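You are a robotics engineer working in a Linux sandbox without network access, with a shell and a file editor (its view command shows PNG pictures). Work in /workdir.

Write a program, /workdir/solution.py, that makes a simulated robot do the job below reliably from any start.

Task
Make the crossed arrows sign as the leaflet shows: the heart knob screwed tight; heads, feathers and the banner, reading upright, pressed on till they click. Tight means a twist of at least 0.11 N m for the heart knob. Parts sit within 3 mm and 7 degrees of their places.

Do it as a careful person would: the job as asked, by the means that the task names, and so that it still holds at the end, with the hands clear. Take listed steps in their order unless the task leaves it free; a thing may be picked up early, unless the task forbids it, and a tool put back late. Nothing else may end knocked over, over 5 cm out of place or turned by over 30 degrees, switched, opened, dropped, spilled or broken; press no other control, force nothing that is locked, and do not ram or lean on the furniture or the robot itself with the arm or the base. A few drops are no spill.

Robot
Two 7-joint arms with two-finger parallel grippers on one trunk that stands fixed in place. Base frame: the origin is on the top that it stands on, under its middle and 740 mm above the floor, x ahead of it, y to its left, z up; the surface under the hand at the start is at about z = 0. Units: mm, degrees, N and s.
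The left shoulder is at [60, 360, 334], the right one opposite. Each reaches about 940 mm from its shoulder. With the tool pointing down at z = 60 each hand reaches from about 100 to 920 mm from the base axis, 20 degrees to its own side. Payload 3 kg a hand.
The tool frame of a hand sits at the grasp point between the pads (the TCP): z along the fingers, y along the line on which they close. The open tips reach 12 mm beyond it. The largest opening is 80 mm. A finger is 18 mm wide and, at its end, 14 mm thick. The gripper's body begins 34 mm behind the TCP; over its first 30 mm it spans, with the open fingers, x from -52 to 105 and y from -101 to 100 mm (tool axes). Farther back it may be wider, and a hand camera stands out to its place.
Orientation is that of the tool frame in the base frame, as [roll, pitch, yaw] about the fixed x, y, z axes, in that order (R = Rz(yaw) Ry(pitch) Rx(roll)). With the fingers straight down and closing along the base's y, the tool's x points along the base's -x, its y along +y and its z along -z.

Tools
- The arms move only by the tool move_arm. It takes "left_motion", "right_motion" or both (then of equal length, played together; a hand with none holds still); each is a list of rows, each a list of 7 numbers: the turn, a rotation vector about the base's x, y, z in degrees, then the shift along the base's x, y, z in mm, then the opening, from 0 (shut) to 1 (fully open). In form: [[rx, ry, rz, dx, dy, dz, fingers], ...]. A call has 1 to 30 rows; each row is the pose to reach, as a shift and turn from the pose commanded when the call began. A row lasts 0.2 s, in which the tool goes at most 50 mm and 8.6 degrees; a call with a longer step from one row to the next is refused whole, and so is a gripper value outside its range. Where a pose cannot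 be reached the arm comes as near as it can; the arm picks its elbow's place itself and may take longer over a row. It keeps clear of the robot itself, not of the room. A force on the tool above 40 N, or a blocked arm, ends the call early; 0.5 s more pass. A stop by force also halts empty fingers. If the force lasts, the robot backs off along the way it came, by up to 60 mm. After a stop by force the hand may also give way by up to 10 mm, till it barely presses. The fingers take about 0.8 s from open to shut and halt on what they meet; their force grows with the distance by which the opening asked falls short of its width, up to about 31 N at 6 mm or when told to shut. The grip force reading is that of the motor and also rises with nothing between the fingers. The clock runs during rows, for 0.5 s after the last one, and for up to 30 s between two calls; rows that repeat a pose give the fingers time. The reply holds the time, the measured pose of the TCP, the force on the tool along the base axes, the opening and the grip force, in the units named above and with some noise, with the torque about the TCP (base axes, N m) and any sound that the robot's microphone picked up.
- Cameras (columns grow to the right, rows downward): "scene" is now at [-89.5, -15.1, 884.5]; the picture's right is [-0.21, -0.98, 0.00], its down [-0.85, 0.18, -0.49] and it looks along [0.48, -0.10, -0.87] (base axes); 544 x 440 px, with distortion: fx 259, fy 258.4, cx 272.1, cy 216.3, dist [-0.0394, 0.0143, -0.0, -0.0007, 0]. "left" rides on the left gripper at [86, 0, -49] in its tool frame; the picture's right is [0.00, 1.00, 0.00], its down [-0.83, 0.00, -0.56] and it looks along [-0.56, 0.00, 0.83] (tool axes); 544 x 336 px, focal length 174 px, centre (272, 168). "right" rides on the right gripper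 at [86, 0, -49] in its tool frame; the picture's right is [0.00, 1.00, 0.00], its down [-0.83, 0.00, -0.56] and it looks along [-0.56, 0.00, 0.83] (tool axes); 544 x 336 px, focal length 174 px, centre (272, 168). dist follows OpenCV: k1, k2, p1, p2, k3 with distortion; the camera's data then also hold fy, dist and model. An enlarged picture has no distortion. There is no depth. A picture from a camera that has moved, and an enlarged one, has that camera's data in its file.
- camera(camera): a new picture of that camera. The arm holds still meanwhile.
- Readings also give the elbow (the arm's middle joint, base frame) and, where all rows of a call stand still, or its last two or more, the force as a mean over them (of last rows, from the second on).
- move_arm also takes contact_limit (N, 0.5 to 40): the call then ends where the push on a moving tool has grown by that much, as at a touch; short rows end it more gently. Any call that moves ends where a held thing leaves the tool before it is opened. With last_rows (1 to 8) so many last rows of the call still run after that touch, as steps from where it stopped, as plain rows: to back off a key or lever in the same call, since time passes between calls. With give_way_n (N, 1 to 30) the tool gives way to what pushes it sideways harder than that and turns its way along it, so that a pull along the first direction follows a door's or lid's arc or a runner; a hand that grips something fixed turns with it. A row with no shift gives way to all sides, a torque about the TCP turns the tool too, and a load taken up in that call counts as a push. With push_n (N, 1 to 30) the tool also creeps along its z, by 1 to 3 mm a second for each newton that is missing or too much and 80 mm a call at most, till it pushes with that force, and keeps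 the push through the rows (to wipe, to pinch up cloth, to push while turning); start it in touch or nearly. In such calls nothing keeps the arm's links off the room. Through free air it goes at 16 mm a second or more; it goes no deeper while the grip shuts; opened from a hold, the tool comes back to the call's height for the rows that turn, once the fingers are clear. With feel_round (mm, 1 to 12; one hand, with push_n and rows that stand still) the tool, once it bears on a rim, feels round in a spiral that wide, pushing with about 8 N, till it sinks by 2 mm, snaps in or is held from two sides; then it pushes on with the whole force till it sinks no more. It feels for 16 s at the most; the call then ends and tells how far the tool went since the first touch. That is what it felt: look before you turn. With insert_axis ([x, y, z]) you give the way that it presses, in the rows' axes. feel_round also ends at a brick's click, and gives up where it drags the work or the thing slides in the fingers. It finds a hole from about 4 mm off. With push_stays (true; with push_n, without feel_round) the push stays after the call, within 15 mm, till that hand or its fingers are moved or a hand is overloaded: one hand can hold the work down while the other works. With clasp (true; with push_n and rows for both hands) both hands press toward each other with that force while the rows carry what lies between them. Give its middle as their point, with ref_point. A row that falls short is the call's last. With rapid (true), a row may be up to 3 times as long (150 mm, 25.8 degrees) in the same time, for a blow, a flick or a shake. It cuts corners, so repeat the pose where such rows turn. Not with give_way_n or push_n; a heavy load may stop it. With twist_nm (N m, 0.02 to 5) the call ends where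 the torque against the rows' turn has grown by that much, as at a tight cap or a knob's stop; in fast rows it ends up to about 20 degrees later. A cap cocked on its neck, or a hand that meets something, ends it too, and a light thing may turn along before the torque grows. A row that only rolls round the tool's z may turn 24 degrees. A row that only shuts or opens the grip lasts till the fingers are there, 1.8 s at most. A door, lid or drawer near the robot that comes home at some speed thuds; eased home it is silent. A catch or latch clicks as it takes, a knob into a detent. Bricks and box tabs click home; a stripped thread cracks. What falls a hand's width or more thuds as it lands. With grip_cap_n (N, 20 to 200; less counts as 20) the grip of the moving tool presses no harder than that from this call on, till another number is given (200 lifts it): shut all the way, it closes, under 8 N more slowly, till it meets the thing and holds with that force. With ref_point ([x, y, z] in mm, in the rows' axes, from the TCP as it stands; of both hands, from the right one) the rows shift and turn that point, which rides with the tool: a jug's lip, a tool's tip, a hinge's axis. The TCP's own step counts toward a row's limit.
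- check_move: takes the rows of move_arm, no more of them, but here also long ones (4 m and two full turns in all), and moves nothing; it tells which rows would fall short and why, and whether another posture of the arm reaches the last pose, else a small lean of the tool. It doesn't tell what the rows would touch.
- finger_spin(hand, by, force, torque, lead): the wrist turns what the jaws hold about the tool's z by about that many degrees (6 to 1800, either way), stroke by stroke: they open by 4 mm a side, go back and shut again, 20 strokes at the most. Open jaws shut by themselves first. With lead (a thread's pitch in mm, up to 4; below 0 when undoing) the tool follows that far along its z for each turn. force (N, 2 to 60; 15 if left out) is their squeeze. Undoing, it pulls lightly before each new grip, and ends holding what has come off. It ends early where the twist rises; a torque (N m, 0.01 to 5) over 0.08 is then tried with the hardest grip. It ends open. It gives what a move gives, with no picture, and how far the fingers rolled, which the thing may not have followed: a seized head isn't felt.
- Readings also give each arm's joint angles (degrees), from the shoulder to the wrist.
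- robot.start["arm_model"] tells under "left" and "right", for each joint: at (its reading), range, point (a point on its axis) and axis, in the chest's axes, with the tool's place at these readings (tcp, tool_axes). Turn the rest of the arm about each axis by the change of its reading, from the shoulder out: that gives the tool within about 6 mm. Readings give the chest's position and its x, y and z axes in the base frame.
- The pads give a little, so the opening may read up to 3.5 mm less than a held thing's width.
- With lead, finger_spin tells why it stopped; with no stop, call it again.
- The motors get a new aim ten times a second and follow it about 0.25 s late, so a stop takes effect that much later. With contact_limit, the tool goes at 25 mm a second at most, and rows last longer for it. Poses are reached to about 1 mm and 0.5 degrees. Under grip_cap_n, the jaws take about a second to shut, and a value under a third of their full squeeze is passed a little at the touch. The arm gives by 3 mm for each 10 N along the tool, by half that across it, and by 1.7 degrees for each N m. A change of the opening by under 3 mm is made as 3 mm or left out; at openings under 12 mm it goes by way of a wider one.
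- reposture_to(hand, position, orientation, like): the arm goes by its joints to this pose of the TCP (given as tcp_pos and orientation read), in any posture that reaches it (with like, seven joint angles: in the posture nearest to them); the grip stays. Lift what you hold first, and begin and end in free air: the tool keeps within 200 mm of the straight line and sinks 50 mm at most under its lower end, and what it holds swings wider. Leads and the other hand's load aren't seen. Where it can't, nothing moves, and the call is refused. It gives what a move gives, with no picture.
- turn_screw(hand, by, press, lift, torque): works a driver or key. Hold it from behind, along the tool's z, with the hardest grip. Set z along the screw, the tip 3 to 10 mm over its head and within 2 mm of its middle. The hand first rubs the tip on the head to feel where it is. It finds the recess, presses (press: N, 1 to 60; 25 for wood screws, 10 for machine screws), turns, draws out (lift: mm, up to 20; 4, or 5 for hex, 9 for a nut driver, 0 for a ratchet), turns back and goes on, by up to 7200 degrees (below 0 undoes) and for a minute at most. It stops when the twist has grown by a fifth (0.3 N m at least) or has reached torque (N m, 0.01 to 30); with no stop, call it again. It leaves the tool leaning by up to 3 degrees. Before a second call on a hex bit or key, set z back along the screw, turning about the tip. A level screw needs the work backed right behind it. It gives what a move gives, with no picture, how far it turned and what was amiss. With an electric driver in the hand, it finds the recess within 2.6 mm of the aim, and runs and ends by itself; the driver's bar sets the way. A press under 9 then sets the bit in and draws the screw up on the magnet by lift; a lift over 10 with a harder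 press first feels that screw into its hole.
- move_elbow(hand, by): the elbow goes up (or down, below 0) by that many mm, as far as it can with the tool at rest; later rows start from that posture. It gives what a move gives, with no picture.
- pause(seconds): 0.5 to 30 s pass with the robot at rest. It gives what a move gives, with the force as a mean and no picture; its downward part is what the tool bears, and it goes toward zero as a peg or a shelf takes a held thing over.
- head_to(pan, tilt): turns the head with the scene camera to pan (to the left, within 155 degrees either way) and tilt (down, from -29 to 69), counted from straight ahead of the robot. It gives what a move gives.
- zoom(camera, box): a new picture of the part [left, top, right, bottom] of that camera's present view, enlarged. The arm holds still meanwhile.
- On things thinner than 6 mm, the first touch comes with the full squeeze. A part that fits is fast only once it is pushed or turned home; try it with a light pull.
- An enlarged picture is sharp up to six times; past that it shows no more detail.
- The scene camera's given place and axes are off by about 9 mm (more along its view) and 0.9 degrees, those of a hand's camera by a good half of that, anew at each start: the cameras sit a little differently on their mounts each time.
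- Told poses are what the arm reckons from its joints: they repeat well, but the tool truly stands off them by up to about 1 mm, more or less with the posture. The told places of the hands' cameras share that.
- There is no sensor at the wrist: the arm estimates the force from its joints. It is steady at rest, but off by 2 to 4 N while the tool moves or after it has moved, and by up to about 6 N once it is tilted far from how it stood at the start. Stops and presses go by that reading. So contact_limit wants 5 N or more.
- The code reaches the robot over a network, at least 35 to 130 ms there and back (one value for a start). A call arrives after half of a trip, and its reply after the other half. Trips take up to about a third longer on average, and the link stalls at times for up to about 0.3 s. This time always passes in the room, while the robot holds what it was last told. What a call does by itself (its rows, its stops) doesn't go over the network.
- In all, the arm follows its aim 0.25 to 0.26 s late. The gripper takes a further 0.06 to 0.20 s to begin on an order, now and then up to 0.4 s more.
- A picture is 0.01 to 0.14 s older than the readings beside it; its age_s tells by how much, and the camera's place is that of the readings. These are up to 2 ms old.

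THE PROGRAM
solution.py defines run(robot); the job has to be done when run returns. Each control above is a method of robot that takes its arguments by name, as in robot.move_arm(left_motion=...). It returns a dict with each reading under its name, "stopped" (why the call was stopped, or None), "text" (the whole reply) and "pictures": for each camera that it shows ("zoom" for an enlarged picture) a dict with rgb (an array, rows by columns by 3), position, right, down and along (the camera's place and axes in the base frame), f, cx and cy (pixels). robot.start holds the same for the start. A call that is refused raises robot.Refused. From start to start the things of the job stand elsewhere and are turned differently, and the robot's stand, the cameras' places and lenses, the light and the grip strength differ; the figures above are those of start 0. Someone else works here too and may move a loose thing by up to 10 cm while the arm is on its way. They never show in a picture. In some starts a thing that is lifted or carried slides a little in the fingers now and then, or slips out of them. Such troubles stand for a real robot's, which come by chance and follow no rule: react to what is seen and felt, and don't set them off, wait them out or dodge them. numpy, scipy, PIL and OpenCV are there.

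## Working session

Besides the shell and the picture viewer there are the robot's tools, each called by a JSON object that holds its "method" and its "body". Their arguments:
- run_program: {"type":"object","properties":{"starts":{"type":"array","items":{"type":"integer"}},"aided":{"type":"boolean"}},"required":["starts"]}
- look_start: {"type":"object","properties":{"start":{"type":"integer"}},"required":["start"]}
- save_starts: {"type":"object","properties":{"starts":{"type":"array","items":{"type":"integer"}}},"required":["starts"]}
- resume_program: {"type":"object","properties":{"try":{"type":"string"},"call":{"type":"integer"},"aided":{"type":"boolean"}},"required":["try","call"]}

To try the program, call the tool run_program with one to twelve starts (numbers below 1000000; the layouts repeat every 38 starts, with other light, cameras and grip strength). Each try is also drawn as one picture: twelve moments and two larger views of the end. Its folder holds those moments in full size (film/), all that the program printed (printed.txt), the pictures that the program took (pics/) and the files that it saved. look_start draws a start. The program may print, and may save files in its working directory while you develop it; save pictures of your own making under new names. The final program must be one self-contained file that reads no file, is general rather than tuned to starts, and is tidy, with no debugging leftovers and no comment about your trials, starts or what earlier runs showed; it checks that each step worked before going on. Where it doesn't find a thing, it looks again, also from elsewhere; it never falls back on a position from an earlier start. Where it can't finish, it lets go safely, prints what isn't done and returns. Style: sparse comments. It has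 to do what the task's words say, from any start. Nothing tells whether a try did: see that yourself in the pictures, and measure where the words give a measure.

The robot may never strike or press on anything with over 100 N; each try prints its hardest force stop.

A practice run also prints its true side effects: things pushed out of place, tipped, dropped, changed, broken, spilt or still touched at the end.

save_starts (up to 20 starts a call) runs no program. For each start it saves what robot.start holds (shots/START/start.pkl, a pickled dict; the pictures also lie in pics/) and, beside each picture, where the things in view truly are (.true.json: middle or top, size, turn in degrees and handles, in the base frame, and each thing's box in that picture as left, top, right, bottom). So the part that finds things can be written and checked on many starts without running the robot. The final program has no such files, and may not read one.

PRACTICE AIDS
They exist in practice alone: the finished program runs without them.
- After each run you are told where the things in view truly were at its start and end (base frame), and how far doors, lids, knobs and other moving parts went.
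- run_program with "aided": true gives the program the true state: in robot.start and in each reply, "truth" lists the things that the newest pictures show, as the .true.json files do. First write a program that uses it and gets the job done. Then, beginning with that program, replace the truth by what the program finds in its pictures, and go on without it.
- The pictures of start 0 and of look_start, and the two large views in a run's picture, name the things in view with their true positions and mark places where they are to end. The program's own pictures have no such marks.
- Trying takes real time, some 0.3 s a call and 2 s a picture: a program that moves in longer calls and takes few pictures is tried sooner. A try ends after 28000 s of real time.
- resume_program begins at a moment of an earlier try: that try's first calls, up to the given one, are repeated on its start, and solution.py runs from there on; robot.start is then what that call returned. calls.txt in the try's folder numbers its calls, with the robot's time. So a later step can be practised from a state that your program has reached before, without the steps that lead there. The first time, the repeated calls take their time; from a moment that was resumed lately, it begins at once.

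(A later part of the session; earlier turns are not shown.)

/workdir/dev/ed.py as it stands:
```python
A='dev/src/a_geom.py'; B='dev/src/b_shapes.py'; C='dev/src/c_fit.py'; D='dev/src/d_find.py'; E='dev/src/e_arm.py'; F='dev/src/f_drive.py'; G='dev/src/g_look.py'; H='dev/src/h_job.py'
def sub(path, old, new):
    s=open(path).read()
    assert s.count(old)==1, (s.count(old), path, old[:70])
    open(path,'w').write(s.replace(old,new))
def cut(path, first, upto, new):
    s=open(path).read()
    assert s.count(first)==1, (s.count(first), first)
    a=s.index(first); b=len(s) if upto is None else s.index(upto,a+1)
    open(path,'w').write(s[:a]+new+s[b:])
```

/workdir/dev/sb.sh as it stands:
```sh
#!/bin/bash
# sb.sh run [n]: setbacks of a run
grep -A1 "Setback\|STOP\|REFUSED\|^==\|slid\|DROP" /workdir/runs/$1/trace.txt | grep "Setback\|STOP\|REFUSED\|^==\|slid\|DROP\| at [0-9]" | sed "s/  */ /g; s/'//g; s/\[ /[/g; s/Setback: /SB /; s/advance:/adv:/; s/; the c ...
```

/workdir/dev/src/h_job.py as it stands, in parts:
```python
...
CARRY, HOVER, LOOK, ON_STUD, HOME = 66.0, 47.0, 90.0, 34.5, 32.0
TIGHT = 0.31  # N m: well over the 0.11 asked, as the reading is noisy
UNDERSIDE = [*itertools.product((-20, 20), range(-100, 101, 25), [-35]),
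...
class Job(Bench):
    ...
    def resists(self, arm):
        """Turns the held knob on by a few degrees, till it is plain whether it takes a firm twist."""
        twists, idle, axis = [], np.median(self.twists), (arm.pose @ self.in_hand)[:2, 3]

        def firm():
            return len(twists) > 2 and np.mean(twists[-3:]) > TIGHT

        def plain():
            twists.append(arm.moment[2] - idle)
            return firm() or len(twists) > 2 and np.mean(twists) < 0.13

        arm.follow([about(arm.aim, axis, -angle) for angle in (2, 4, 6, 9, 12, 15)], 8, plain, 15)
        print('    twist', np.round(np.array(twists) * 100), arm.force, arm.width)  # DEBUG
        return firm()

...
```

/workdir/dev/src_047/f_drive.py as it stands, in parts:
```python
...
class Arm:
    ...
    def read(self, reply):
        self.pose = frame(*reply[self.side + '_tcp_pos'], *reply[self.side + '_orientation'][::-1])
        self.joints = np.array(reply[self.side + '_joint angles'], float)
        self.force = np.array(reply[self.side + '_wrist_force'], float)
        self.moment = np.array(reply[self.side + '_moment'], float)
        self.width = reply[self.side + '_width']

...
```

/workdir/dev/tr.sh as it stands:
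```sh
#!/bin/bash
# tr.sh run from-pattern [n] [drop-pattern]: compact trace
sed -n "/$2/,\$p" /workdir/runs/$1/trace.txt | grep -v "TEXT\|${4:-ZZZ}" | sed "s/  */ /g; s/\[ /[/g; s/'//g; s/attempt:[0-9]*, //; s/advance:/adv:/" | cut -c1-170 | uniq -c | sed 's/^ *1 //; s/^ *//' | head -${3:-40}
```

{"method": "run_program", "body": {"starts": [1065,1069,1072,1074,1088,1089,1090,1091,1093,1094,1096,1097]}}

```text
start 1065: the program ran to its end; ended at 753 s after 627 calls; force stops 1, the hardest at 44 N; side effects: none; picture: runs/050_start1065/film.png
truly, at the start (base frame, mm): round sign middle [364.0, -92.0, 21.0], turned -91.0 degrees; white arrow shaft middle [314.0, 224.0, 12.0], turned 107.0 degrees; brown arrow shaft middle [265.0, -264.0, 12.0], turned 1.0 degrees; white arrow head middle [253.0, -376.0, 5.0], turned 75.0 degrees; white arrow feather middle [184.0, 158.0, 5.0], turned -104.0 degrees; brown arrow head middle [451.0, 175.0, 5.0], turned -13.0 degrees; brown arrow feather middle [426.0, -342.0, 5.0], turned -162.0 degrees; heart knob middle [341.0, -316.0, 13.0], turned -1.0 degrees; word banner middle [418.0, -442.0, 5.0], turned -162.0 degrees; leaflet middle [614.0, -24.0, 133.0], turned -94.0 degrees
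truly, at the end (base frame, mm): round sign middle [363.0, -97.0, 21.0], turned -93.0 degrees; white arrow shaft middle [363.0, -97.0, 29.0], turned -48.0 degrees; brown arrow shaft middle [363.0, -97.0, 29.0], turned 42.0 degrees; white arrow head middle [427.0, -167.0, 37.0], turned -47.0 degrees; white arrow feather middle [305.0, -34.0, 37.0], turned -47.0 degrees; brown arrow head middle [433.0, -33.0, 37.0], turned 42.0 degrees; brown arrow feather middle [300.0, -154.0, 37.0], turned 42.0 degrees; heart knob middle [361.0, -97.0, 45.0], turned -93.0 degrees; word banner middle [271.0, -92.0, 23.0], turned -93.0 degrees; pink long wedge block middle [428.0, 456.0, 9.0], turned 4.0 degrees; red short wedge block middle [422.0, 383.0, 9.0], turned -3.0 degrees; white square block middle [428.0, 527.0, 9.0], turned -176.0 degrees; red square block middle [283.0, 454.0, 9.0], turned -178.0 degrees; pink slim slant block middle [283.0, 381.0, 9.0], turned 4.0 degrees; teal wide slant block middle [283.0, 527.0, 9.0], turned -176.0 degrees
truly, parts that move: light switch rocker turns from -7 (shut) to 7 (open) degrees: 7 at the start, 7 to 7 on the way, 7 at the end
The sign is finished. setbacks 1 calls 627 cpu 83

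start 1069: the program ran to its end; ended at 756 s after 612 calls; force stops 0; side effects: none; picture: runs/050_start1069/film.png
truly, at the start (base frame, mm): round sign middle [368.0, 0.0, 21.0], turned 3.0 degrees; white arrow shaft middle [371.0, 170.0, 12.0], turned 10.0 degrees; brown arrow shaft middle [292.0, -179.0, 12.0], turned -180.0 degrees; white arrow head middle [307.0, -268.0, 5.0], turned 148.0 degrees; white arrow feather middle [330.0, 318.0, 5.0], turned 61.0 degrees; brown arrow head middle [187.0, 212.0, 5.0], turned 133.0 degrees; brown arrow feather middle [407.0, -280.0, 5.0], turned -154.0 degrees; heart knob middle [234.0, -401.0, 13.0], turned 19.0 degrees; word banner middle [535.0, -397.0, 5.0], turned 6.0 degrees; leaflet middle [627.0, 50.0, 133.0], turned -91.0 degrees; light switch rocker middle [734.0, -450.0, 453.0], turned to 7.0 degrees (shut -7.0, open 7.0)
truly, at the end (base frame, mm): round sign middle [373.0, -6.0, 21.0], turned 2.0 degrees; white arrow shaft middle [373.0, -6.0, 29.0], turned 47.0 degrees; brown arrow shaft middle [373.0, -6.0, 29.0], turned 137.0 degrees; white arrow head middle [438.0, 64.0, 37.0], turned 47.0 degrees; white arrow feather middle [315.0, -68.0, 37.0], turned 46.0 degrees; brown arrow head middle [304.0, 60.0, 37.0], turned 137.0 degrees; brown arrow feather middle [435.0, -64.0, 37.0], turned 137.0 degrees; heart knob middle [373.0, -7.0, 45.0], turned 2.0 degrees; word banner middle [375.0, -98.0, 23.0], turned 2.0 degrees; red short wedge block middle [421.0, 433.0, 9.0], turned -3.0 degrees; pink long wedge block middle [428.0, 506.0, 9.0], turned 4.0 degrees; pink slim slant block middle [283.0, 431.0, 9.0], turned 4.0 degrees; red square block middle [283.0, 504.0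, 9.0], turned -178.0 degrees; white square block middle [428.0, 577.0, 9.0], turned -176.0 degrees; teal wide slant block middle [283.0, 577.0, 9.0], turned -176.0 degrees
truly, parts that move: light switch rocker turns from -7 (shut) to 7 (open) degrees: 7 at the start, 7 to 7 on the way, 7 at the end
The sign is finished. setbacks 0 calls 612 cpu 89

start 1072: the program ran to its end; ended at 734 s after 617 calls; force stops 0; side effects: none; picture: runs/050_start1072/film.png
truly, at the start (base frame, mm): round sign middle [366.0, -307.0, 21.0], turned -170.0 degrees; white arrow shaft middle [342.0, -116.0, 12.0], turned 7.0 degrees; brown arrow shaft middle [414.0, -511.0, 12.0], turned -15.0 degrees; white arrow head middle [271.0, -692.0, 5.0], turned 179.0 degrees; white arrow feather middle [456.0, -30.0, 5.0], turned -35.0 degrees; brown arrow head middle [168.0, -57.0, 5.0], turned 145.0 degrees; brown arrow feather middle [481.0, -624.0, 5.0], turned 103.0 degrees; heart knob middle [367.0, -692.0, 13.0], turned -146.0 degrees; red short wedge block middle [421.0, 133.0, 9.0], turned -3.0 degrees; pink long wedge block middle [428.0, 206.0, 9.0], turned 4.0 degrees; leaflet middle [632.0, -312.0, 133.0], turned -90.0 degrees; pink slim slant block middle [283.0, 131.0, 9.0], turned 4.0 degrees; red square block middle [283.0, 204.0, 9.0], turned -178.0 degrees; white square block middle [428.0, 277.0, 9.0], turned -176.0 degrees
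truly, at the end (base frame, mm): round sign middle [366.0, -311.0, 21.0], turned -171.0 degrees; white arrow shaft middle [365.0, -311.0, 29.0], turned -126.0 degrees; brown arrow shaft middle [366.0, -311.0, 29.0], turned -36.0 degrees; white arrow head middle [310.0, -389.0, 37.0], turned -126.0 degrees; white arrow feather middle [415.0, -242.0, 37.0], turned -126.0 degrees; brown arrow head middle [443.0, -367.0, 37.0], turned -36.0 degrees; brown arrow feather middle [297.0, -261.0, 37.0], turned -36.0 degrees; heart knob middle [366.0, -310.0, 45.0], turned -169.0 degrees; word banner middle [351.0, -220.0, 23.0], turned -171.0 degrees; quilt frame middle [358.0, 455.0, 18.0], turned -90.0 degrees; leaflet middle [632.0, 455.0, 133.0], turned -90.0 degrees; white square block middle [428.0, 277.0, 9.0], turned -176.0 degrees; pink long wedge block middle [428.0, 631.0, 9.0], turned 177.0 degrees; teal wide slant block middle [283.0, 277.0, 9.0], turned -176.0 degrees
truly, parts that move: light switch rocker turns from -7 (shut) to 7 (open) degrees: 7 at the start, 7 to 7 on the way, 7 at the end
The sign is finished. setbacks 0 calls 617 cpu 86

start 1074: the program ran to its end; ended at 730 s after 588 calls; force stops 0; side effects: none; picture: runs/050_start1074/film.png
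truly, at the start (base frame, mm): round sign middle [363.0, -62.0, 21.0], turned -94.0 degrees; white arrow shaft middle [300.0, 185.0, 12.0], turned 86.0 degrees; brown arrow shaft middle [210.0, -235.0, 12.0], turned 9.0 degrees; white arrow head middle [419.0, -376.0, 5.0], turned -2.0 degrees; white arrow feather middle [544.0, 221.0, 5.0], turned -23.0 degrees; brown arrow head middle [420.0, 199.0, 5.0], turned -179.0 degrees; brown arrow feather middle [427.0, -243.0, 5.0], turned -5.0 degrees; heart knob middle [230.0, -361.0, 13.0], turned 59.0 degrees; word banner middle [509.0, -359.0, 5.0], turned 179.0 degrees; leaflet middle [632.0, -65.0, 133.0], turned -90.0 degrees; light switch rocker middle [734.0, -500.0, 453.0], turned to 7.0 degrees (shut -7.0, open 7.0)
truly, at the end (base frame, mm): round sign middle [364.0, -65.0, 21.0], turned -99.0 degrees; white arrow shaft middle [365.0, -65.0, 29.0], turned -54.0 degrees; brown arrow shaft middle [364.0, -65.0, 29.0], turned 37.0 degrees; white arrow head middle [421.0, -142.0, 37.0], turned -54.0 degrees; white arrow feather middle [314.0, 4.0, 37.0], turned -54.0 degrees; brown arrow head middle [441.0, -8.0, 37.0], turned 37.0 degrees; brown arrow feather middle [296.0, -116.0, 37.0], turned 36.0 degrees; heart knob middle [363.0, -65.0, 45.0], turned -95.0 degrees; word banner middle [273.0, -51.0, 23.0], turned -99.0 degrees; pink long wedge block middle [428.0, 456.0, 9.0], turned 4.0 degrees; red short wedge block middle [421.0, 383.0, 9.0], turned -3.0 degrees; white square block middle [428.0, 527.0, 9.0], turned -176.0 degrees; red square block middle [283.0, 454.0, 9.0], turned -178.0 degrees; pink slim slant block middle [283.0, 381.0, 9.0], turned 4.0 degrees; teal wide slant block middle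 [283.0, 527.0, 9.0], turned -176.0 degrees
truly, parts that move: light switch rocker turns from -7 (shut) to 7 (open) degrees: 7 at the start, 7 to 7 on the way, 7 at the end
The sign is finished. setbacks 1 calls 588 cpu 90

start 1088: the program ran to its end; ended at 786 s after 658 calls; force stops 0; side effects: none; picture: runs/050_start1088/film.png
truly, at the start (base frame, mm): round sign middle [365.0, -462.0, 21.0], turned -89.0 degrees; white arrow shaft middle [343.0, -229.0, 12.0], turned 66.0 degrees; brown arrow shaft middle [210.0, -670.0, 12.0], turned -161.0 degrees; white arrow head middle [115.0, -514.0, 5.0], turned 167.0 degrees; white arrow feather middle [216.0, -231.0, 5.0], turned 51.0 degrees; brown arrow head middle [447.0, -82.0, 5.0], turned 9.0 degrees; brown arrow feather middle [254.0, -775.0, 5.0], turned -13.0 degrees; heart knob middle [563.0, -727.0, 13.0], turned 168.0 degrees; word banner middle [368.0, -707.0, 5.0], turned 167.0 degrees; red short wedge block middle [422.0, 33.0, 9.0], turned -3.0 degrees; pink long wedge block middle [428.0, 106.0, 9.0], turned 4.0 degrees; white square block middle [428.0, 177.0, 9.0], turned -176.0 degrees; pink slim slant block middle [283.0, 31.0, 9.0], turned 4.0 degrees; red square block middle [283.0, 104.0, 9.0], turned -178.0 degrees
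truly, at the end (base frame, mm): round sign middle [363.0, -461.0, 21.0], turned -88.0 degrees; white arrow shaft middle [363.0, -461.0, 29.0], turned -43.0 degrees; brown arrow shaft middle [363.0, -461.0, 29.0], turned 47.0 degrees; white arrow head middle [432.0, -527.0, 37.0], turned -43.0 degrees; white arrow feather middle [301.0, -403.0, 37.0], turned -43.0 degrees; brown arrow head middle [428.0, -392.0, 37.0], turned 46.0 degrees; brown arrow feather middle [305.0, -523.0, 37.0], turned 47.0 degrees; heart knob middle [361.0, -462.0, 45.0], turned -87.0 degrees; word banner middle [271.0, -464.0, 23.0], turned -88.0 degrees; quilt frame middle [358.0, 355.0, 18.0], turned -90.0 degrees; pink long wedge block middle [428.0, 531.0, 9.0], turned 177.0 degrees; leaflet middle [632.0, 355.0, 133.0], turned -90.0 degrees; pink slim slant block middle [428.0, 606.0, 9.0], turned 177.0 degrees; red short wedge block middle [276.0, 604.0, 9.0], turned -178.0 degrees
truly, parts that move: light switch rocker turns from -7 (shut) to 7 (open) degrees: 7 at the start, 7 to 7 on the way, 7 at the end
The sign is finished. setbacks 1 calls 658 cpu 96

start 1089: the program ran to its end; ended at 782 s after 593 calls; force stops 0; side effects: none; picture: runs/050_start1089/film.png
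truly, at the start (base frame, mm): round sign middle [373.0, 9.0, 21.0], turned -97.0 degrees; white arrow shaft middle [249.0, 212.0, 12.0], turned -162.0 degrees; brown arrow shaft middle [170.0, -169.0, 12.0], turned 82.0 degrees; white arrow head middle [432.0, -186.0, 5.0], turned 157.0 degrees; white arrow feather middle [464.0, 229.0, 5.0], turned -18.0 degrees; brown arrow head middle [190.0, 39.0, 5.0], turned -176.0 degrees; brown arrow feather middle [300.0, -386.0, 5.0], turned 103.0 degrees; heart knob middle [323.0, -234.0, 13.0], turned -116.0 degrees; word banner middle [484.0, -308.0, 5.0], turned 15.0 degrees; leaflet middle [626.0, -7.0, 133.0], turned -91.0 degrees; light switch rocker middle [734.0, -450.0, 453.0], turned to 7.0 degrees (shut -7.0, open 7.0)
truly, at the end (base frame, mm): round sign middle [373.0, 7.0, 21.0], turned -97.0 degrees; white arrow shaft middle [372.0, 7.0, 29.0], turned -52.0 degrees; brown arrow shaft middle [373.0, 7.0, 29.0], turned 37.0 degrees; white arrow head middle [431.0, -69.0, 37.0], turned -52.0 degrees; white arrow feather middle [320.0, 74.0, 37.0], turned -52.0 degrees; brown arrow head middle [449.0, 65.0, 37.0], turned 37.0 degrees; brown arrow feather middle [305.0, -44.0, 37.0], turned 37.0 degrees; heart knob middle [371.0, 7.0, 45.0], turned -95.0 degrees; word banner middle [281.0, 19.0, 23.0], turned -98.0 degrees; red short wedge block middle [421.0, 433.0, 9.0], turned -3.0 degrees; pink long wedge block middle [428.0, 506.0, 9.0], turned 4.0 degrees; pink slim slant block middle [283.0, 431.0, 9.0], turned 4.0 degrees; red square block middle [283.0, 504.0, 9.0], turned -178.0 degrees; white square block middle [428.0, 577.0, 9.0], turned -176.0 degrees; teal wide slant block middle [283.0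, 577.0, 9.0], turned -176.0 degrees
truly, parts that move: light switch rocker turns from -7 (shut) to 7 (open) degrees: 7 at the start, 7 to 7 on the way, 7 at the end
The sign is finished. setbacks 3 calls 593 cpu 102

start 1090: the program ran to its end; ended at 724 s after 571 calls; force stops 0; side effects: none; picture: runs/050_start1090/film.png
truly, at the start (base frame, mm): round sign middle [240.0, -80.0, 21.0], turned -4.0 degrees; white arrow shaft middle [420.0, 139.0, 12.0], turned -19.0 degrees; brown arrow shaft middle [279.0, -322.0, 12.0], turned 40.0 degrees; white arrow head middle [441.0, -461.0, 5.0], turned -99.0 degrees; white arrow feather middle [445.0, 294.0, 5.0], turned 154.0 degrees; brown arrow head middle [440.0, 26.0, 5.0], turned -152.0 degrees; brown arrow feather middle [440.0, -328.0, 5.0], turned 5.0 degrees; word banner middle [458.0, -171.0, 5.0], turned -146.0 degrees; leaflet middle [631.0, -67.0, 133.0], turned -91.0 degrees
truly, at the end (base frame, mm): round sign middle [242.0, -80.0, 21.0], turned -4.0 degrees; white arrow shaft middle [242.0, -80.0, 29.0], turned 41.0 degrees; brown arrow shaft middle [242.0, -80.0, 29.0], turned 131.0 degrees; white arrow head middle [315.0, -18.0, 37.0], turned 41.0 degrees; white arrow feather middle [178.0, -135.0, 37.0], turned 41.0 degrees; brown arrow head middle [180.0, -7.0, 37.0], turned 131.0 degrees; brown arrow feather middle [298.0, -144.0, 37.0], turned 131.0 degrees; heart knob middle [242.0, -81.0, 45.0], turned -4.0 degrees; word banner middle [235.0, -171.0, 23.0], turned -4.0 degrees; pink long wedge block middle [428.0, 456.0, 9.0], turned 4.0 degrees; red short wedge block middle [421.0, 383.0, 9.0], turned -3.0 degrees; white square block middle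 [428.0, 527.0, 9.0], turned -176.0 degrees; red square block middle [283.0, 454.0, 9.0], turned -178.0 degrees; pink slim slant block middle [283.0, 381.0, 9.0], turned 4.0 degrees; teal wide slant block middle [283.0, 527.0, 9.0], turned -176.0 degrees
truly, parts that move: light switch rocker turns from -7 (shut) to 7 (open) degrees: 7 at the start, 7 to 7 on the way, 7 at the end
The sign is finished. setbacks 0 calls 571 cpu 90

start 1091: the program ran to its end; ended at 715 s after 602 calls; force stops 0; side effects: none; picture: runs/050_start1091/film.png
truly, at the start (base frame, mm): round sign middle [361.0, -124.0, 21.0], turned -97.0 degrees; white arrow shaft middle [165.0, 198.0, 12.0], turned -121.0 degrees; brown arrow shaft middle [368.0, -303.0, 12.0], turned -11.0 degrees; white arrow head middle [255.0, -393.0, 5.0], turned 125.0 degrees; white arrow feather middle [393.0, 135.0, 5.0], turned 77.0 degrees; brown arrow head middle [160.0, -34.0, 5.0], turned -94.0 degrees; brown arrow feather middle [313.0, -499.0, 5.0], turned -177.0 degrees; heart knob middle [511.0, -401.0, 13.0], turned 91.0 degrees; word banner middle [390.0, -401.0, 5.0], turned -83.0 degrees; leaflet middle [629.0, -143.0, 133.0], turned -89.0 degrees; light switch rocker middle [734.0, -550.0, 453.0], turned to 7.0 degrees (shut -7.0, open 7.0)
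truly, at the end (base frame, mm): round sign middle [367.0, -121.0, 21.0], turned -100.0 degrees; white arrow shaft middle [366.0, -121.0, 29.0], turned -55.0 degrees; brown arrow shaft middle [366.0, -121.0, 29.0], turned 35.0 degrees; white arrow head middle [421.0, -199.0, 37.0], turned -55.0 degrees; white arrow feather middle [317.0, -51.0, 37.0], turned -55.0 degrees; brown arrow head middle [444.0, -66.0, 37.0], turned 35.0 degrees; brown arrow feather middle [297.0, -170.0, 37.0], turned 35.0 degrees; heart knob middle [365.0, -120.0, 45.0], turned -98.0 degrees; word banner middle [276.0, -105.0, 23.0], turned -100.0 degrees; white square block middle [428.0, 477.0, 9.0], turned -176.0 degrees; pink long wedge block middle [428.0, 406.0, 9.0], turned 4.0 degrees; teal wide slant block middle [283.0, 477.0, 9.0], turned -176.0 degrees; red square block middle [283.0, 404.0, 9.0], turned -178.0 degrees; red short wedge block middle [422.0, 333.0, 9.0], turned -3.0 degrees; pink slim slant block middle [283.0, 331.0, 9.0], turned 4.0 degrees; quilt frame middle [358.0, 655.0, 18.0], turned -90.0 degrees
truly, parts that move: light switch rocker turns from -7 (shut) to 7 (open) degrees: 7 at the start, 7 to 7 on the way, 7 at the end
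The sign is finished. setbacks 0 calls 602 cpu 85

start 1093: the program ran to its end; ended at 736 s after 609 calls; force stops 1, the hardest at 50 N; side effects: none; picture: runs/050_start1093/film.png
truly, at the start (base frame, mm): round sign middle [340.0, -8.0, 21.0], turned 173.0 degrees; white arrow shaft middle [310.0, 164.0, 12.0], turned -180.0 degrees; brown arrow shaft middle [182.0, -258.0, 12.0], turned -74.0 degrees; white arrow head middle [478.0, -311.0, 5.0], turned 63.0 degrees; white arrow feather middle [401.0, 274.0, 5.0], turned -150.0 degrees; brown arrow head middle [292.0, 282.0, 5.0], turned 25.0 degrees; brown arrow feather middle [449.0, -197.0, 5.0], turned 174.0 degrees; heart knob middle [300.0, -417.0, 13.0], turned -103.0 degrees; word banner middle [279.0, -279.0, 5.0], turned 125.0 degrees; leaflet middle [625.0, -36.0, 133.0], turned -90.0 degrees; light switch rocker middle [734.0, -450.0, 453.0], turned to 7.0 degrees (shut -7.0, open 7.0)
truly, at the end (base frame, mm): round sign middle [347.0, -11.0, 21.0], turned 170.0 degrees; white arrow shaft middle [347.0, -11.0, 29.0], turned -145.0 degrees; brown arrow shaft middle [347.0, -11.0, 29.0], turned -55.0 degrees; white arrow head middle [268.0, -66.0, 37.0], turned -146.0 degrees; white arrow feather middle [417.0, 37.0, 37.0], turned -145.0 degrees; brown arrow head middle [402.0, -89.0, 37.0], turned -56.0 degrees; brown arrow feather middle [299.0, 59.0, 37.0], turned -55.0 degrees; heart knob middle [347.0, -9.0, 45.0], turned 173.0 degrees; word banner middle [363.0, 80.0, 23.0], turned 170.0 degrees; red short wedge block middle [421.0, 433.0, 9.0], turned -3.0 degrees; pink long wedge block middle [428.0, 506.0, 9.0], turned 4.0 degrees; pink slim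 slant block middle [283.0, 431.0, 9.0], turned 4.0 degrees; red square block middle [283.0, 504.0, 9.0], turned -178.0 degrees; white square block middle [428.0, 577.0, 9.0], turned -176.0 degrees; teal wide slant block middle [283.0, 577.0, 9.0], turned -176.0 degrees
truly, parts that move: light switch rocker turns from -7 (shut) to 7 (open) degrees: 7 at the start, 7 to 7 on the way, 7 at the end
The sign is finished. setbacks 0 calls 609 cpu 104

start 1094: the program ran to its end; ended at 837 s after 681 calls; force stops 0; side effects: none; picture: runs/050_start1094/film.png
truly, at the start (base frame, mm): round sign middle [317.0, -328.0, 21.0], turned 18.0 degrees; white arrow shaft middle [370.0, 25.0, 12.0], turned 173.0 degrees; brown arrow shaft middle [569.0, -606.0, 12.0], turned -80.0 degrees; white arrow head middle [288.0, -556.0, 5.0], turned 128.0 degrees; white arrow feather middle [323.0, -68.0, 5.0], turned 102.0 degrees; brown arrow head middle [191.0, -109.0, 5.0], turned 118.0 degrees; brown arrow feather middle [276.0, -651.0, 5.0], turned -46.0 degrees; word banner middle [458.0, -669.0, 5.0], turned -135.0 degrees; leaflet middle [604.0, -217.0, 133.0], turned -90.0 degrees; red short wedge block middle [421.0, 133.0, 9.0], turned -3.0 degrees; pink long wedge block middle [428.0, 206.0, 9.0], turned 4.0 degrees; light switch rocker middle [734.0, -750.0, 453.0], turned to 7.0 degrees (shut -7.0, open 7.0); white square block middle [428.0, 277.0, 9.0], turned -176.0 degrees; pink slim slant block middle [283.0, 131.0, 9.0], turned 4.0 degrees
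truly, at the end (base frame, mm): round sign middle [318.0, -336.0, 21.0], turned 18.0 degrees; white arrow shaft middle [318.0, -336.0, 29.0], turned 63.0 degrees; brown arrow shaft middle [318.0, -336.0, 29.0], turned 153.0 degrees; white arrow head middle [361.0, -251.0, 37.0], turned 63.0 degrees; white arrow feather middle [279.0, -412.0, 37.0], turned 63.0 degrees; brown arrow head middle [233.0, -293.0, 37.0], turned 153.0 degrees; brown arrow feather middle [394.0, -375.0, 37.0], turned 153.0 degrees; heart knob middle [319.0, -338.0, 45.0], turned 14.0 degrees; word banner middle [347.0, -424.0, 23.0], turned 19.0 degrees; quilt frame middle [358.0, 455.0, 18.0], turned -90.0 degrees; leaflet middle [632.0, 455.0, 133.0], turned -90.0 degrees; white square block middle [428.0, 277.0, 9.0], turned -176.0 degrees; pink long wedge block middle [428.0, 631.0, 9.0], turned 177.0 degrees; teal wide slant block middle [283.0, 277.0, 9.0], turned -176.0 degrees
truly, parts that move: light switch rocker turns from -7 (shut) to 7 (open) degrees: 7 at the start, 7 to 7 on the way, 7 at the end
The sign is finished. setbacks 0 calls 681 cpu 105

start 1096: the program ran to its end; ended at 1078 s after 808 calls; force stops 0; side effects: none; picture: runs/050_start1096/film.png
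truly, at the start (base frame, mm): round sign middle [203.0, -113.0, 21.0], turned 170.0 degrees; white arrow shaft middle [168.0, 163.0, 12.0], turned 153.0 degrees; brown arrow shaft middle [449.0, -171.0, 12.0], turned -63.0 degrees; white arrow head middle [544.0, -337.0, 5.0], turned -47.0 degrees; white arrow feather middle [398.0, 240.0, 5.0], turned 163.0 degrees; brown arrow head middle [420.0, 76.0, 5.0], turned 156.0 degrees; brown arrow feather middle [315.0, -455.0, 5.0], turned -51.0 degrees; heart knob middle [234.0, -301.0, 13.0], turned 81.0 degrees; word banner middle [409.0, -344.0, 5.0], turned -112.0 degrees; leaflet middle [632.0, -65.0, 133.0], turned -90.0 degrees; light switch rocker middle [734.0, -500.0, 453.0], turned to 7.0 degrees (shut -7.0, open 7.0)
truly, at the end (base frame, mm): round sign middle [205.0, -122.0, 21.0], turned 170.0 degrees; white arrow shaft middle [206.0, -122.0, 29.0], turned -145.0 degrees; brown arrow shaft middle [205.0, -123.0, 29.0], turned -55.0 degrees; white arrow head middle [127.0, -177.0, 37.0], turned -145.0 degrees; white arrow feather middle [275.0, -74.0, 37.0], turned -145.0 degrees; brown arrow head middle [260.0, -201.0, 37.0], turned -56.0 degrees; brown arrow feather middle [157.0, -53.0, 37.0], turned -55.0 degrees; heart knob middle [205.0, -121.0, 45.0], turned 172.0 degrees; word banner middle [221.0, -32.0, 23.0], turned 170.0 degrees; pink long wedge block middle [428.0, 456.0, 9.0], turned 4.0 degrees; red short wedge block middle [421.0, 383.0, 9.0], turned -3.0 degrees; white square block middle [428.0, 527.0, 9.0], turned -176.0 degrees; red square block middle [283.0, 454.0, 9.0], turned -178.0 degrees; pink slim slant block middle [283.0, 381.0, 9.0], turned 4.0 degrees; teal wide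 slant block middle [283.0, 527.0, 9.0], turned -176.0 degrees
truly, parts that move: light switch rocker turns from -7 (shut) to 7 (open) degrees: 7 at the start, 7 to 7 on the way, 7 at the end
The sign is finished. setbacks 4 calls 808 cpu 194

start 1097: the program ran to its end; ended at 834 s after 667 calls; force stops 0; side effects: none; picture: runs/050_start1097/film.png
truly, at the start (base frame, mm): round sign middle [337.0, -236.0, 21.0], turned -88.0 degrees; white arrow shaft middle [112.0, -37.0, 12.0], turned -70.0 degrees; brown arrow shaft middle [274.0, -423.0, 12.0], turned -12.0 degrees; white arrow head middle [297.0, -564.0, 5.0], turned -7.0 degrees; white arrow feather middle [392.0, -48.0, 5.0], turned 79.0 degrees; brown arrow head middle [235.0, -38.0, 5.0], turned 120.0 degrees; brown arrow feather middle [173.0, -621.0, 5.0], turned 10.0 degrees; word banner middle [411.0, -525.0, 5.0], turned 100.0 degrees; leaflet middle [582.0, -265.0, 133.0], turned -90.0 degrees; red short wedge block middle [372.0, 183.0, 9.0], turned -3.0 degrees; pink long wedge block middle [378.0, 256.0, 9.0], turned 4.0 degrees
truly, at the end (base frame, mm): round sign middle [342.0, -240.0, 21.0], turned -90.0 degrees; white arrow shaft middle [342.0, -241.0, 29.0], turned -45.0 degrees; brown arrow shaft middle [342.0, -241.0, 29.0], turned 45.0 degrees; white arrow head middle [410.0, -308.0, 37.0], turned -45.0 degrees; white arrow feather middle [282.0, -181.0, 37.0], turned -45.0 degrees; brown arrow head middle [410.0, -173.0, 37.0], turned 45.0 degrees; brown arrow feather middle [282.0, -301.0, 37.0], turned 45.0 degrees; heart knob middle [340.0, -240.0, 45.0], turned -90.0 degrees; word banner middle [250.0, -241.0, 23.0], turned -90.0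 degrees; leaflet middle [582.0, 505.0, 133.0], turned -90.0 degrees; quilt frame middle [308.0, 505.0, 18.0], turned -90.0 degrees; white square block middle [378.0, 327.0, 9.0], turned -176.0 degrees; teal wide slant block middle [233.0, 327.0, 9.0], turned -176.0 degrees; pink long wedge block middle [378.0, 256.0, 9.0], turned 4.0 degrees
truly, parts that move: light switch rocker turns from -7 (shut) to 7 (open) degrees: 7 at the start, 7 to 7 on the way, 7 at the end
The sign is finished. setbacks 2 calls 667 cpu 117
```

```bash
cd /workdir/dev; for s in 1065 1074 1088 1089 1093 1096 1097; do echo "## $s"; ./sb.sh 050_start$s 30 | grep -v "^$" | grep -v REFUSED | awk '/^==/{h=$0; next}{if(h)print h; h=""; print}'; done; cat > chk.py <<'P'
# chk.py: knob's turn against the sign, from the end poses in the film's truth is not saved; prints twists
import sys,re,glob
for d in sorted(glob.glob('/workdir/runs/%s*'%sys.argv[1])):
    t=open(d+'/trace.txt').read()
    print(d[-9:],[re.sub(r' +',' ',l.split(']')[0])[7:] for l in t.splitlines() if l.strip().startswith('twist')][-1:],re.findall(r'on stud \[[^\]]*\]',t)[-1:])
P
python3 chk.py 050
```

```text
## 1065
== white shaft call 14
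SB the left arm found no way. at 49 [adv:2116, attach:1827, line_up:1776, hoist:1039, travel:1010]
== brown head call 424
STOP 453 move_arm stopped in row 7 (left hand): the force on the tool passed its limit at 44 N ; the commanded pose is now the mea
## 1074
== white shaft call 12
SB the left arm cannot move that way. at 44 [adv:2110, take:1670, go:885, glide:860, inch:864, follow:881]
## 1088
== white feather call 435
SB the white feather does not lie as was thought. at 476 [adv:2110, take:1674]
## 1089
== white shaft call 12
SB the white shaft does not lie as was thought. at 47 [adv:2110, take:1674]
== brown feather call 454
SB the left arm found no way. at 461 [adv:2103, travel:1010]
SB the left arm found no way. at 463 [adv:2103, travel:1010]
## 1093
== white head call 390
STOP 420 move_arm stopped in row 10 (right hand): the force on the tool passed its limit at 50 N ; the commanded pose is now the m
## 1096
== white shaft call 14
SB the right arm cannot move that way. at 69 [adv:2116, attach:1828, insert:1814, lower:926, glide:860, inch:864, follow:881]
== white head call 373
SB the white head does not lie as was thought. at 402 [adv:2110, take:1674]
STOP 457 move_arm stopped in row 7 (right hand): the held thing left the tool
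SB the right hand did not arrive (stopped in row 7 (right hand): the held thing left the tool). at 457 [adv:2113, lift:1697, go:889]
== white feather call 614
STOP 630 repo stopped (left hand): the held thing left the tool
SB the left arm was stopped (stopped (left hand): the held thing left the tool). at 630 [adv:2116, attach:1827, line_up:1776, carry:1026, swing_level:1061, swing:991]
## 1097
== white feather call 464
SB the white feather does not lie as was thought. at 471 [adv:2110, take:1674]
== banner call 562
STOP 607 repo stopped (right hand): the held thing left the tool
SB the right arm was stopped (stopped (right hand): the held thing left the tool). at 607 [adv:2116, attach:1827, line_up:1776, carry:1026, swing_level:1061, swing:991]
start1065 ['[34. 34. 41.'] ['on stud [ 0.4  0.1 30.9  0.1 -0.  -0.9]']
start1069 ['[65. 49. 44.'] ['on stud [ 0.4  0.2 31.2 -0.1 -0.  -0. ]']
start1072 ['[57. 55. 62.'] ['on stud [-0.4 -0.3 31.  -0.1  0.   1.6]']
start1074 ['[36. 36. 66.'] ['on stud [-0.2  0.2 31.1  0.1 -0.   3.3]']
start1088 ['[48. 42. 55.'] ['on stud [ 0.1 -0.5 30.2 -0.1 -0.1  0.5]']
start1089 ['[40. 35. 48.'] ['on stud [ 0.4  0.5 30.6  0.1 -0.1  2.9]']
start1090 ['[52. 45. 62.'] ['on stud [ 0.3  0.4 31.1  0.1 -0.2  0.7]']
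start1091 ['[39. 39. 58.'] ['on stud [ 0.1  0.2 30.9  0.2  0.   1.9]']
start1093 ['[47. 54. 63.'] ['on stud [-0.1 -0.3 31.2 -0.  -0.   2.9]']
start1094 ['[52. 64. 52.'] ['on stud [-0.1 -0.4 31.3  0.1  0.  -4.3]']
start1096 ['[47. 37. 38.'] ['on stud [ 0.   0.2 31.2 -0.1 -0.   2.3]']
start1097 ['[61. 52. 68.'] ['on stud [-0.3  0.1 30.8  0.1 -0.1  0.2]']
```

```bash
cd /workdir/dev; for r in 050_start1094 048_start1043 050_start1074 050_start1072; do echo "## $r"; grep "  turn \|track\|twist\|on stud\|turned\|review heart" ../runs/$r/trace.txt | tail -7 | sed 's/  */ /g' | cut -c1-150; done
```

```text
## 050_start1094
 on stud [ 0. 0.1 31.1 -0.2 -0.1 -4.6] 0.96
 turned -150 -150 True [ 1.8 0.7 0. 0. 0. -0.1] knob was -4.6
 on stud [-0.3 0.3 30.8 0. 0.1 -4.1] 0.98
 turned -90 -90 True [-1. 0.2 0. 0. 0. -0.1] knob was -4.1
 on stud [-0.1 -0.4 31.3 0.1 0. -4.3] 0.96
 turned -115 -115 True [-1.3 -1. 0. 0. 0. -0.1] knob was -4.3
 review heart knob [ 0.4 -0. -7.2 -0. -0.7 -33.2] 1.0
## 048_start1043
 turn 6 [ 7. 7. 12. 1. 6. -1. -2.] [-2.8 2.7 7.3] [ 14. 28. 34. 135. -36. 26. -190.]
 track [-1.5 0. 44.9] along -0.0
 turn 7 [12. 1. 6. -1. -2. 11. 7. 35.] [-1.4 0.6 4. ] [ 42. 22. 10. 138. -10. 21. 16.]
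 twist [26. 30. 38.] [-5.7 2.7 11.1] 42.4
 track [-0.4 0.7 -6.2] along 0.2
 on stud [ 0.2 0.4 30.9 0.2 -0.1 -5.4] 0.96
 review heart knob [ -0. 0.4 -7.1 0.2 0. -34.5] 0.99
## 050_start1074
 turn 7 [-2. 2. 0. -2. -6. 18. -3. 2.] [0.8 0.6 8.1] [ 15. 31. 36. 130. -38. 29. -193.]
 track [ -2.3 0.1 -135.1] along -0.0
 turn 7 [-3. 2. 13. 16. -1. -4. 0. 49.] [-1.7 -1.9 7.7] [ 22. 29. 29. 130. -31. 27. -149.]
 twist [36. 36. 66.] [-1.3 -0.7 7.3] 42.5
 track [-1. -0.7 3.6] along 4.6
 on stud [-0.2 0.2 31.1 0.1 -0. 3.3] 0.96
 review heart knob [ -0.1 0.5 -7.1 0.1 -0. -25.7] 1.0
## 050_start1072
 turn 6 [ -2. -8. -3. -1. -3. -10. -12.] [-0.4 -0.7 9.4] [102. 35. -72. 162. 81. 33. 80.]
 track [ 0.5 -0.4 90. ] along -0.0
 turn 7 [ -3. -1. -3. -10. -12. -14. -3. 45.] [-0.5 2.7 13.1] [ 94. 24. -67. 163. 73. 23. -102.]
 twist [57. 55. 62.] [-0.5 2.8 16.7] 42.9
 track [-0.5 -0.6 -0.7] along 0.1
 on stud [-0.4 -0.3 31. -0.1 0. 1.6] 1.0
 review heart knob [ 0.5 0.1 -7.1 -0.1 -0.1 -27.5] 0.97
```

```bash
cd /workdir; cat > dev/t95.py <<'P'
import glob,re,os,numpy as np
rows=[]
for d in sorted(glob.glob('/workdir/runs/0[345]*')):
    k=int(os.path.basename(d)[:3])
    if k<36 or not os.path.exists(d+'/trace.txt'): continue
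    L=[re.sub(r' +',' ',l.strip()) for l in open(d+'/trace.txt')]
    idx=[i for i,l in enumerate(L) if l.startswith('twist')]
    if not idx: continue
    i=idx[-1]; num=lambda l:[float(x) for x in re.findall(r'-?\d+\.?\d*',l.split('[')[1].split(']')[0])]
    stud=next((l for l in L[i:i+12] if l.startswith('on stud')),None); turn=next((l for l in L[i::-1] if l.startswith('turn ')),None)
    tr=next((l for l in L[i:i+5] if l.startswith('track')),'')
    if stud and turn: rows.append((num(stud)[5],os.path.basename(d),num(turn)[-2:],num(L[i]),tr.split(']')[-1],len(idx)))
for r in sorted(rows): print(*r)
P
python3 dev/t95.py | sed 's/\.0\b//g; s/_start/:/' | awk '{printf "%s%s",$0,(NR%2?" || ":"\n")}'
```

```text
-5.7 046:24 [18, 26] [40, 32, 57]  along 1 1 || -5.4 048:1043 [7, 35] [26, 30, 38]  along 0.2 1
-4.3 050:1094 [4, 29] [52, 64, 52]  along 0.4 1 || -3.6 036:57 [-2, 31] [27, 28, 32, 35]  along 0.2 1
-0.9 050:1065 [21, 42] [34, 34, 41]  along 1.9 2 || -0 050:1069 [13, 58] [65, 49, 44]  along 0.8 1
0.1 036:50 [27, 32] [59, 59, 67]  along 2.9 1 || 0.2 050:1097 [3, 49] [61, 52, 68]  along 0.8 1
0.6 049:6 [-6, 48] [68, 53, 40]  along 0.2 1 || 0.6 050:1088 [-9, 34] [48, 42, 55]  along 0.3 1
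0.7 050:1090 [9, 48] [52, 45, 62]  along 0.2 1 || 0.8 042:279 [3, 37] [43, 45, 61]  along 1.1 1
0.9 039:127 [-8, 54] [57, 46, 53]  along 0.6 1 || 1.1 036:186 [-8, 38] [28, 41, 58]  along -0.1 1
1.2 036:40 [-16, 34] [51, 54, 53]  along 0.3 1 || 1.2 036:69 [16, 40] [30, 50, 54]  along 0.4 1
1.2 041:76 [-16, 64] [46, 52, 75]  along 0 2 || 1.4 040:203 [8, 51] [63, 59, 52]  along 0.3 1
1.4 046:29 [-14, 32] [55, 42, 61]  along 0.9 2 || 1.5 036:51 [-12, 35] [45, 53, 61]  along 0.8 1
1.5 042:82 [4, 63] [56, 47, 49]  along 0.4 1 || 1.6 039:165 [0, 42] [35, 31, 45]  along 1 1
1.6 050:1072 [-3, 45] [57, 55, 62]  along 0.1 1 || 1.8 036:75 [-1, 48] [51, 62, 51]  along 1.7 1
1.8 042:59 [25, 29] [46, 56, 46]  along 5.6 1 || 1.9 036:42 [2, 38] [47, 50, 53]  along 0.9 1
1.9 050:1091 [-10, 36] [39, 39, 58]  along 2.7 1 || 2.1 046:5 [0, 54] [65, 53, 56]  along 1 1
2.2 036:155 [5, 52] [50, 63, 64]  along 0.1 1 || 2.3 050:1096 [-23, 25] [47, 37, 38]  along 1.3 3
2.5 036:163 [13, 66] [45, 47, 49]  along 0.5 1 || 2.5 040:241 [13, 50] [44, 51, 53]  along 0.8 1
2.9 050:1089 [0, 43] [40, 35, 48]  along 0.7 1 || 2.9 050:1093 [9, 45] [47, 54, 63]  along 2.4 1
3 036:73 [2, 32] [42, 39, 37]  along 0.1 1 || 3.2 036:58 [4, 49] [54, 60, 49]  along -0.3 1
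3.2 039:96 [6, 62] [56, 60, 36]  along -0.2 1 || 3.3 050:1074 [0, 49] [36, 36, 66]  along 4.6 1
4.1 046:11 [10, 45] [49, 42, 50]  along 0.1 1 || 4.1 049:9 [11, 32] [42, 33, 56]  along 3.9 1
4.9 042:76 [-9, 36] [57, 40, 47]  along 3.8 1 || 
```

```bash
cd /workdir; python3 - <<'P'
import glob,re,os
out=[]
for d in sorted(glob.glob('/workdir/runs/0[345]*')):
    k=int(os.path.basename(d)[:3])
    if k<36 or not os.path.exists(d+'/trace.txt'): continue
    L=[re.sub(r' +',' ',l.strip()) for l in open(d+'/trace.txt')]
    idx=[i for i,l in enumerate(L) if l.startswith('twist')]
    for i in idx[:-1]:
        tr=next((l for l in L[i:i+5] if l.startswith('track')),'')
        out.append(os.path.basename(d).replace('_start',':')+' '+L[i].split(']')[0][6:].replace('.','')+'] @'+tr.split(']')[0].split()[-1])
print(' | '.join(out))
P
```

```text
041:76 [ 9 9 -6] @-1.9 | 046:29 [25 18 14 -2 2] @33.4 | 050:1065 [8 4 4] @-140.8 | 050:1096 [ 9 8 10] @-95.8 | 050:1096 [-1 -6 6] @-102.
```

```bash
cd /workdir; python3 - <<'P'
exec(open('dev/ed.py').read())
sub(H,"TIGHT = 0.31 ","TIGHT = 0.27 ")
sub(H,"for angle in (2, 4, 6, 9, 12, 15)]","for angle in (1.5, 3, 4.5, 7, 10, 14)]")
P
for s in 1096 1097; do grep -A14 "left the tool" runs/050_start$s/trace.txt | grep "STOP\|saw \|aslant" | sed 's/  */ /g' | cut -c1-100 | head -6; done; cd dev; ./tr.sh 050_start1065 "== white shaft" 14 "fit "; ./tr.sh 050_start1074 "== white shaft" 12 "fit "; ./tr.sh 050_start1096 "== white shaft" 22 "fit "
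```

```text
 STOP 457 move_arm stopped in row 7 (right hand): the held thing left the tool; the commanded pose i
 saw white head [ 439.6 -432.4 0. 0. 0. -68.3] 0.54 0.99 
 saw white head [ 439.6 -432.7 0. 0. 0. -68.4] 0.76 0.99 
 saw white head [ 319.4 -319.7 0. 0. 0. -68.7] 0.67 0.98 
 STOP 630 reposture_to stopped (left hand): the held thing left the tool; the commanded pose is now 
 saw white feather [404.9 172.3 0. 0. 0. 169.6] 0.77 0.96 
 STOP 607 reposture_to stopped (right hand): the held thing left the tool; the commanded pose is now
 saw banner [ 359.8 -559.9 0. 0. 0. 100.2] 0.79 1.0 
== white shaft call 14
saw sign [365.6 -86.8 6.2 0.6 0.3 -90.2] 0.98 0.95 
saw sign [361.1 -96. 6.2 -0.5 -0.1 -90.3] 0.98 0.94 
saw sign [358.6 -89. 6.1 -0.3 0.8 -90.3] 0.97 0.93 
mount left [3.6 -4.1 6. -0.6 0.2 0.1] 0.51
saw white shaft [313.4 225.8 0. 0. 0. 107.5] 0.85 0.94 
grip white shaft left 21 15.1 [0.2 0.1 -0.4 0.2 0. 0.2] [0. 0.6 -0.1] [-146. -23. 156. 156. -108. -10. 46.]
REFUSED 45 reposture_to [476. -26. 283.] [-13. 0. 48. 138. -72. 2. -40.] it found no way there; nothing moved
REFUSED 46 reposture_to [479. -26. 285.] [-8. 0. 43. 138. -69. 2. -42.] it found no way there; nothing moved
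REFUSED 47 reposture_to [458. 58. 211.] [-10. -3. 47. 145. -82. 23. -32.] it found no way there; nothing moved
REFUSED 48 reposture_to [486. -26. 282.] [1. 1. 34. 137. -63. 2. -46.] it found no way there; nothing moved
REFUSED 49 reposture_to [491. -24. 274.] [5. 3. 30. 137. -60. 3. -48.] it found no way there; nothing moved
Setback: the left arm found no way.
at 49 [adv:2116, attach:1827, line_up:1776, hoist:1039, travel:1010]
== white shaft call 12
saw sign [370.4 -67.4 2.5 -0.7 -0.2 85.9] 0.95 0.85 
saw sign [359.1 -56.1 2.3 -0.6 0.2 -94. ] 0.94 0.89 
saw sign [356.1 -67.3 2.1 0.4 0.8 86.1] 0.94 0.81 
mount left [-5.7 -3.1 2. -0.4 -0.6 -0.2] 0.48
REFUSED 27 reposture_to [292. 182. 104.] [-80. 31. 98. 170. -66. 34. -192.] it found no way there; nothing moved
REFUSED 28 reposture_to [292. 182. 104.] [-85. 23. 106. 171. -56. 27. -198.] it found no way there; nothing moved
saw white shaft [299.9 184. 0. 0. 0. 85.6] 0.85 0.96 
REFUSED 32 reposture_to [301. 204. 104.] [-87. 30. 100. 171. -65. 33. -199.] it found no way there; nothing moved
REFUSED 33 reposture_to [301. 204. 104.] [-92. 23. 107. 172. -57. 27. -204.] it found no way there; nothing moved
saw white shaft [300.1 184. 0. 0. 0. 85.7] 0.87 0.95 
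REFUSED 37 reposture_to [302. 204. 104.] [-92. 23. 107. 172. -57. 26. -24.] it found no way there; nothing moved
== white shaft call 14
saw sign [202.1 -115.2 -8.8 -0.2 -0. 169.8] 0.97 0.92 
saw sign [200.7 -113.1 -8.7 0.2 0.4 169.8] 0.98 0.93 
saw sign [203.3 -112.7 -9.1 0.1 -0.2 169.9] 0.98 0.93 
mount left [1.3 2.5 -8. -0.3 -0.2 -0.1] 0.44
saw sign [200.9 -117.7 2.9 0.3 -0.1 170.2] 0.97 0.96 
saw sign [206.9 -112.9 2.9 0. 0. 170.1] 0.96 0.91 
saw sign [198.3 -111.6 3. 0. -0. 170.1] 0.97 0.95 
mount right [-2.8 -4. 0.5 0.1 0. -0.1] 0.49
saw white shaft [168.7 162.5 0. 0. 0. 153.3] 0.78 0.98 
grip white shaft right 14 15.2 [0. -0. 0. -0.2 -0.1 -0.1] [2.4 -2.8 1.5] [63. 34. 15. 126. -22. 22. -58.]
held [-0. -0.5 -0.1 -0. -0. 0. ] 0.95
off [0.9 0.4 19.1 -0. -0. -0. ]
held [0.1 -0.1 0.1 -0. 0.1 0. ] 0.94
off [-0.1 -0.2 0.1 0.1 0. 0.1]
Setback: the right arm cannot move that way.
at 69 [adv:2116, attach:1828, insert:1814, lower:926, glide:860, inch:864, follow:881]
saw white shaft [159.9 79.8 0. 0. 0. -144.8] 0.63 0.99 
grip white shaft right 0 15.2 [0.3 0.2 -0.8 -0.1 -0.1 0.2] [3.5 -0.3 0.5] [72. 27. 2. 141. -5. 13. -136.]
held [0.1 -0.2 -0.1 -0. -0.4 0.1] 0.96
off [-0.3 0.3 18.8 0.1 -0.5 -0. ]
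held [0.4 -0.1 -0.2 -0. -0.4 0.2] 0.98
```

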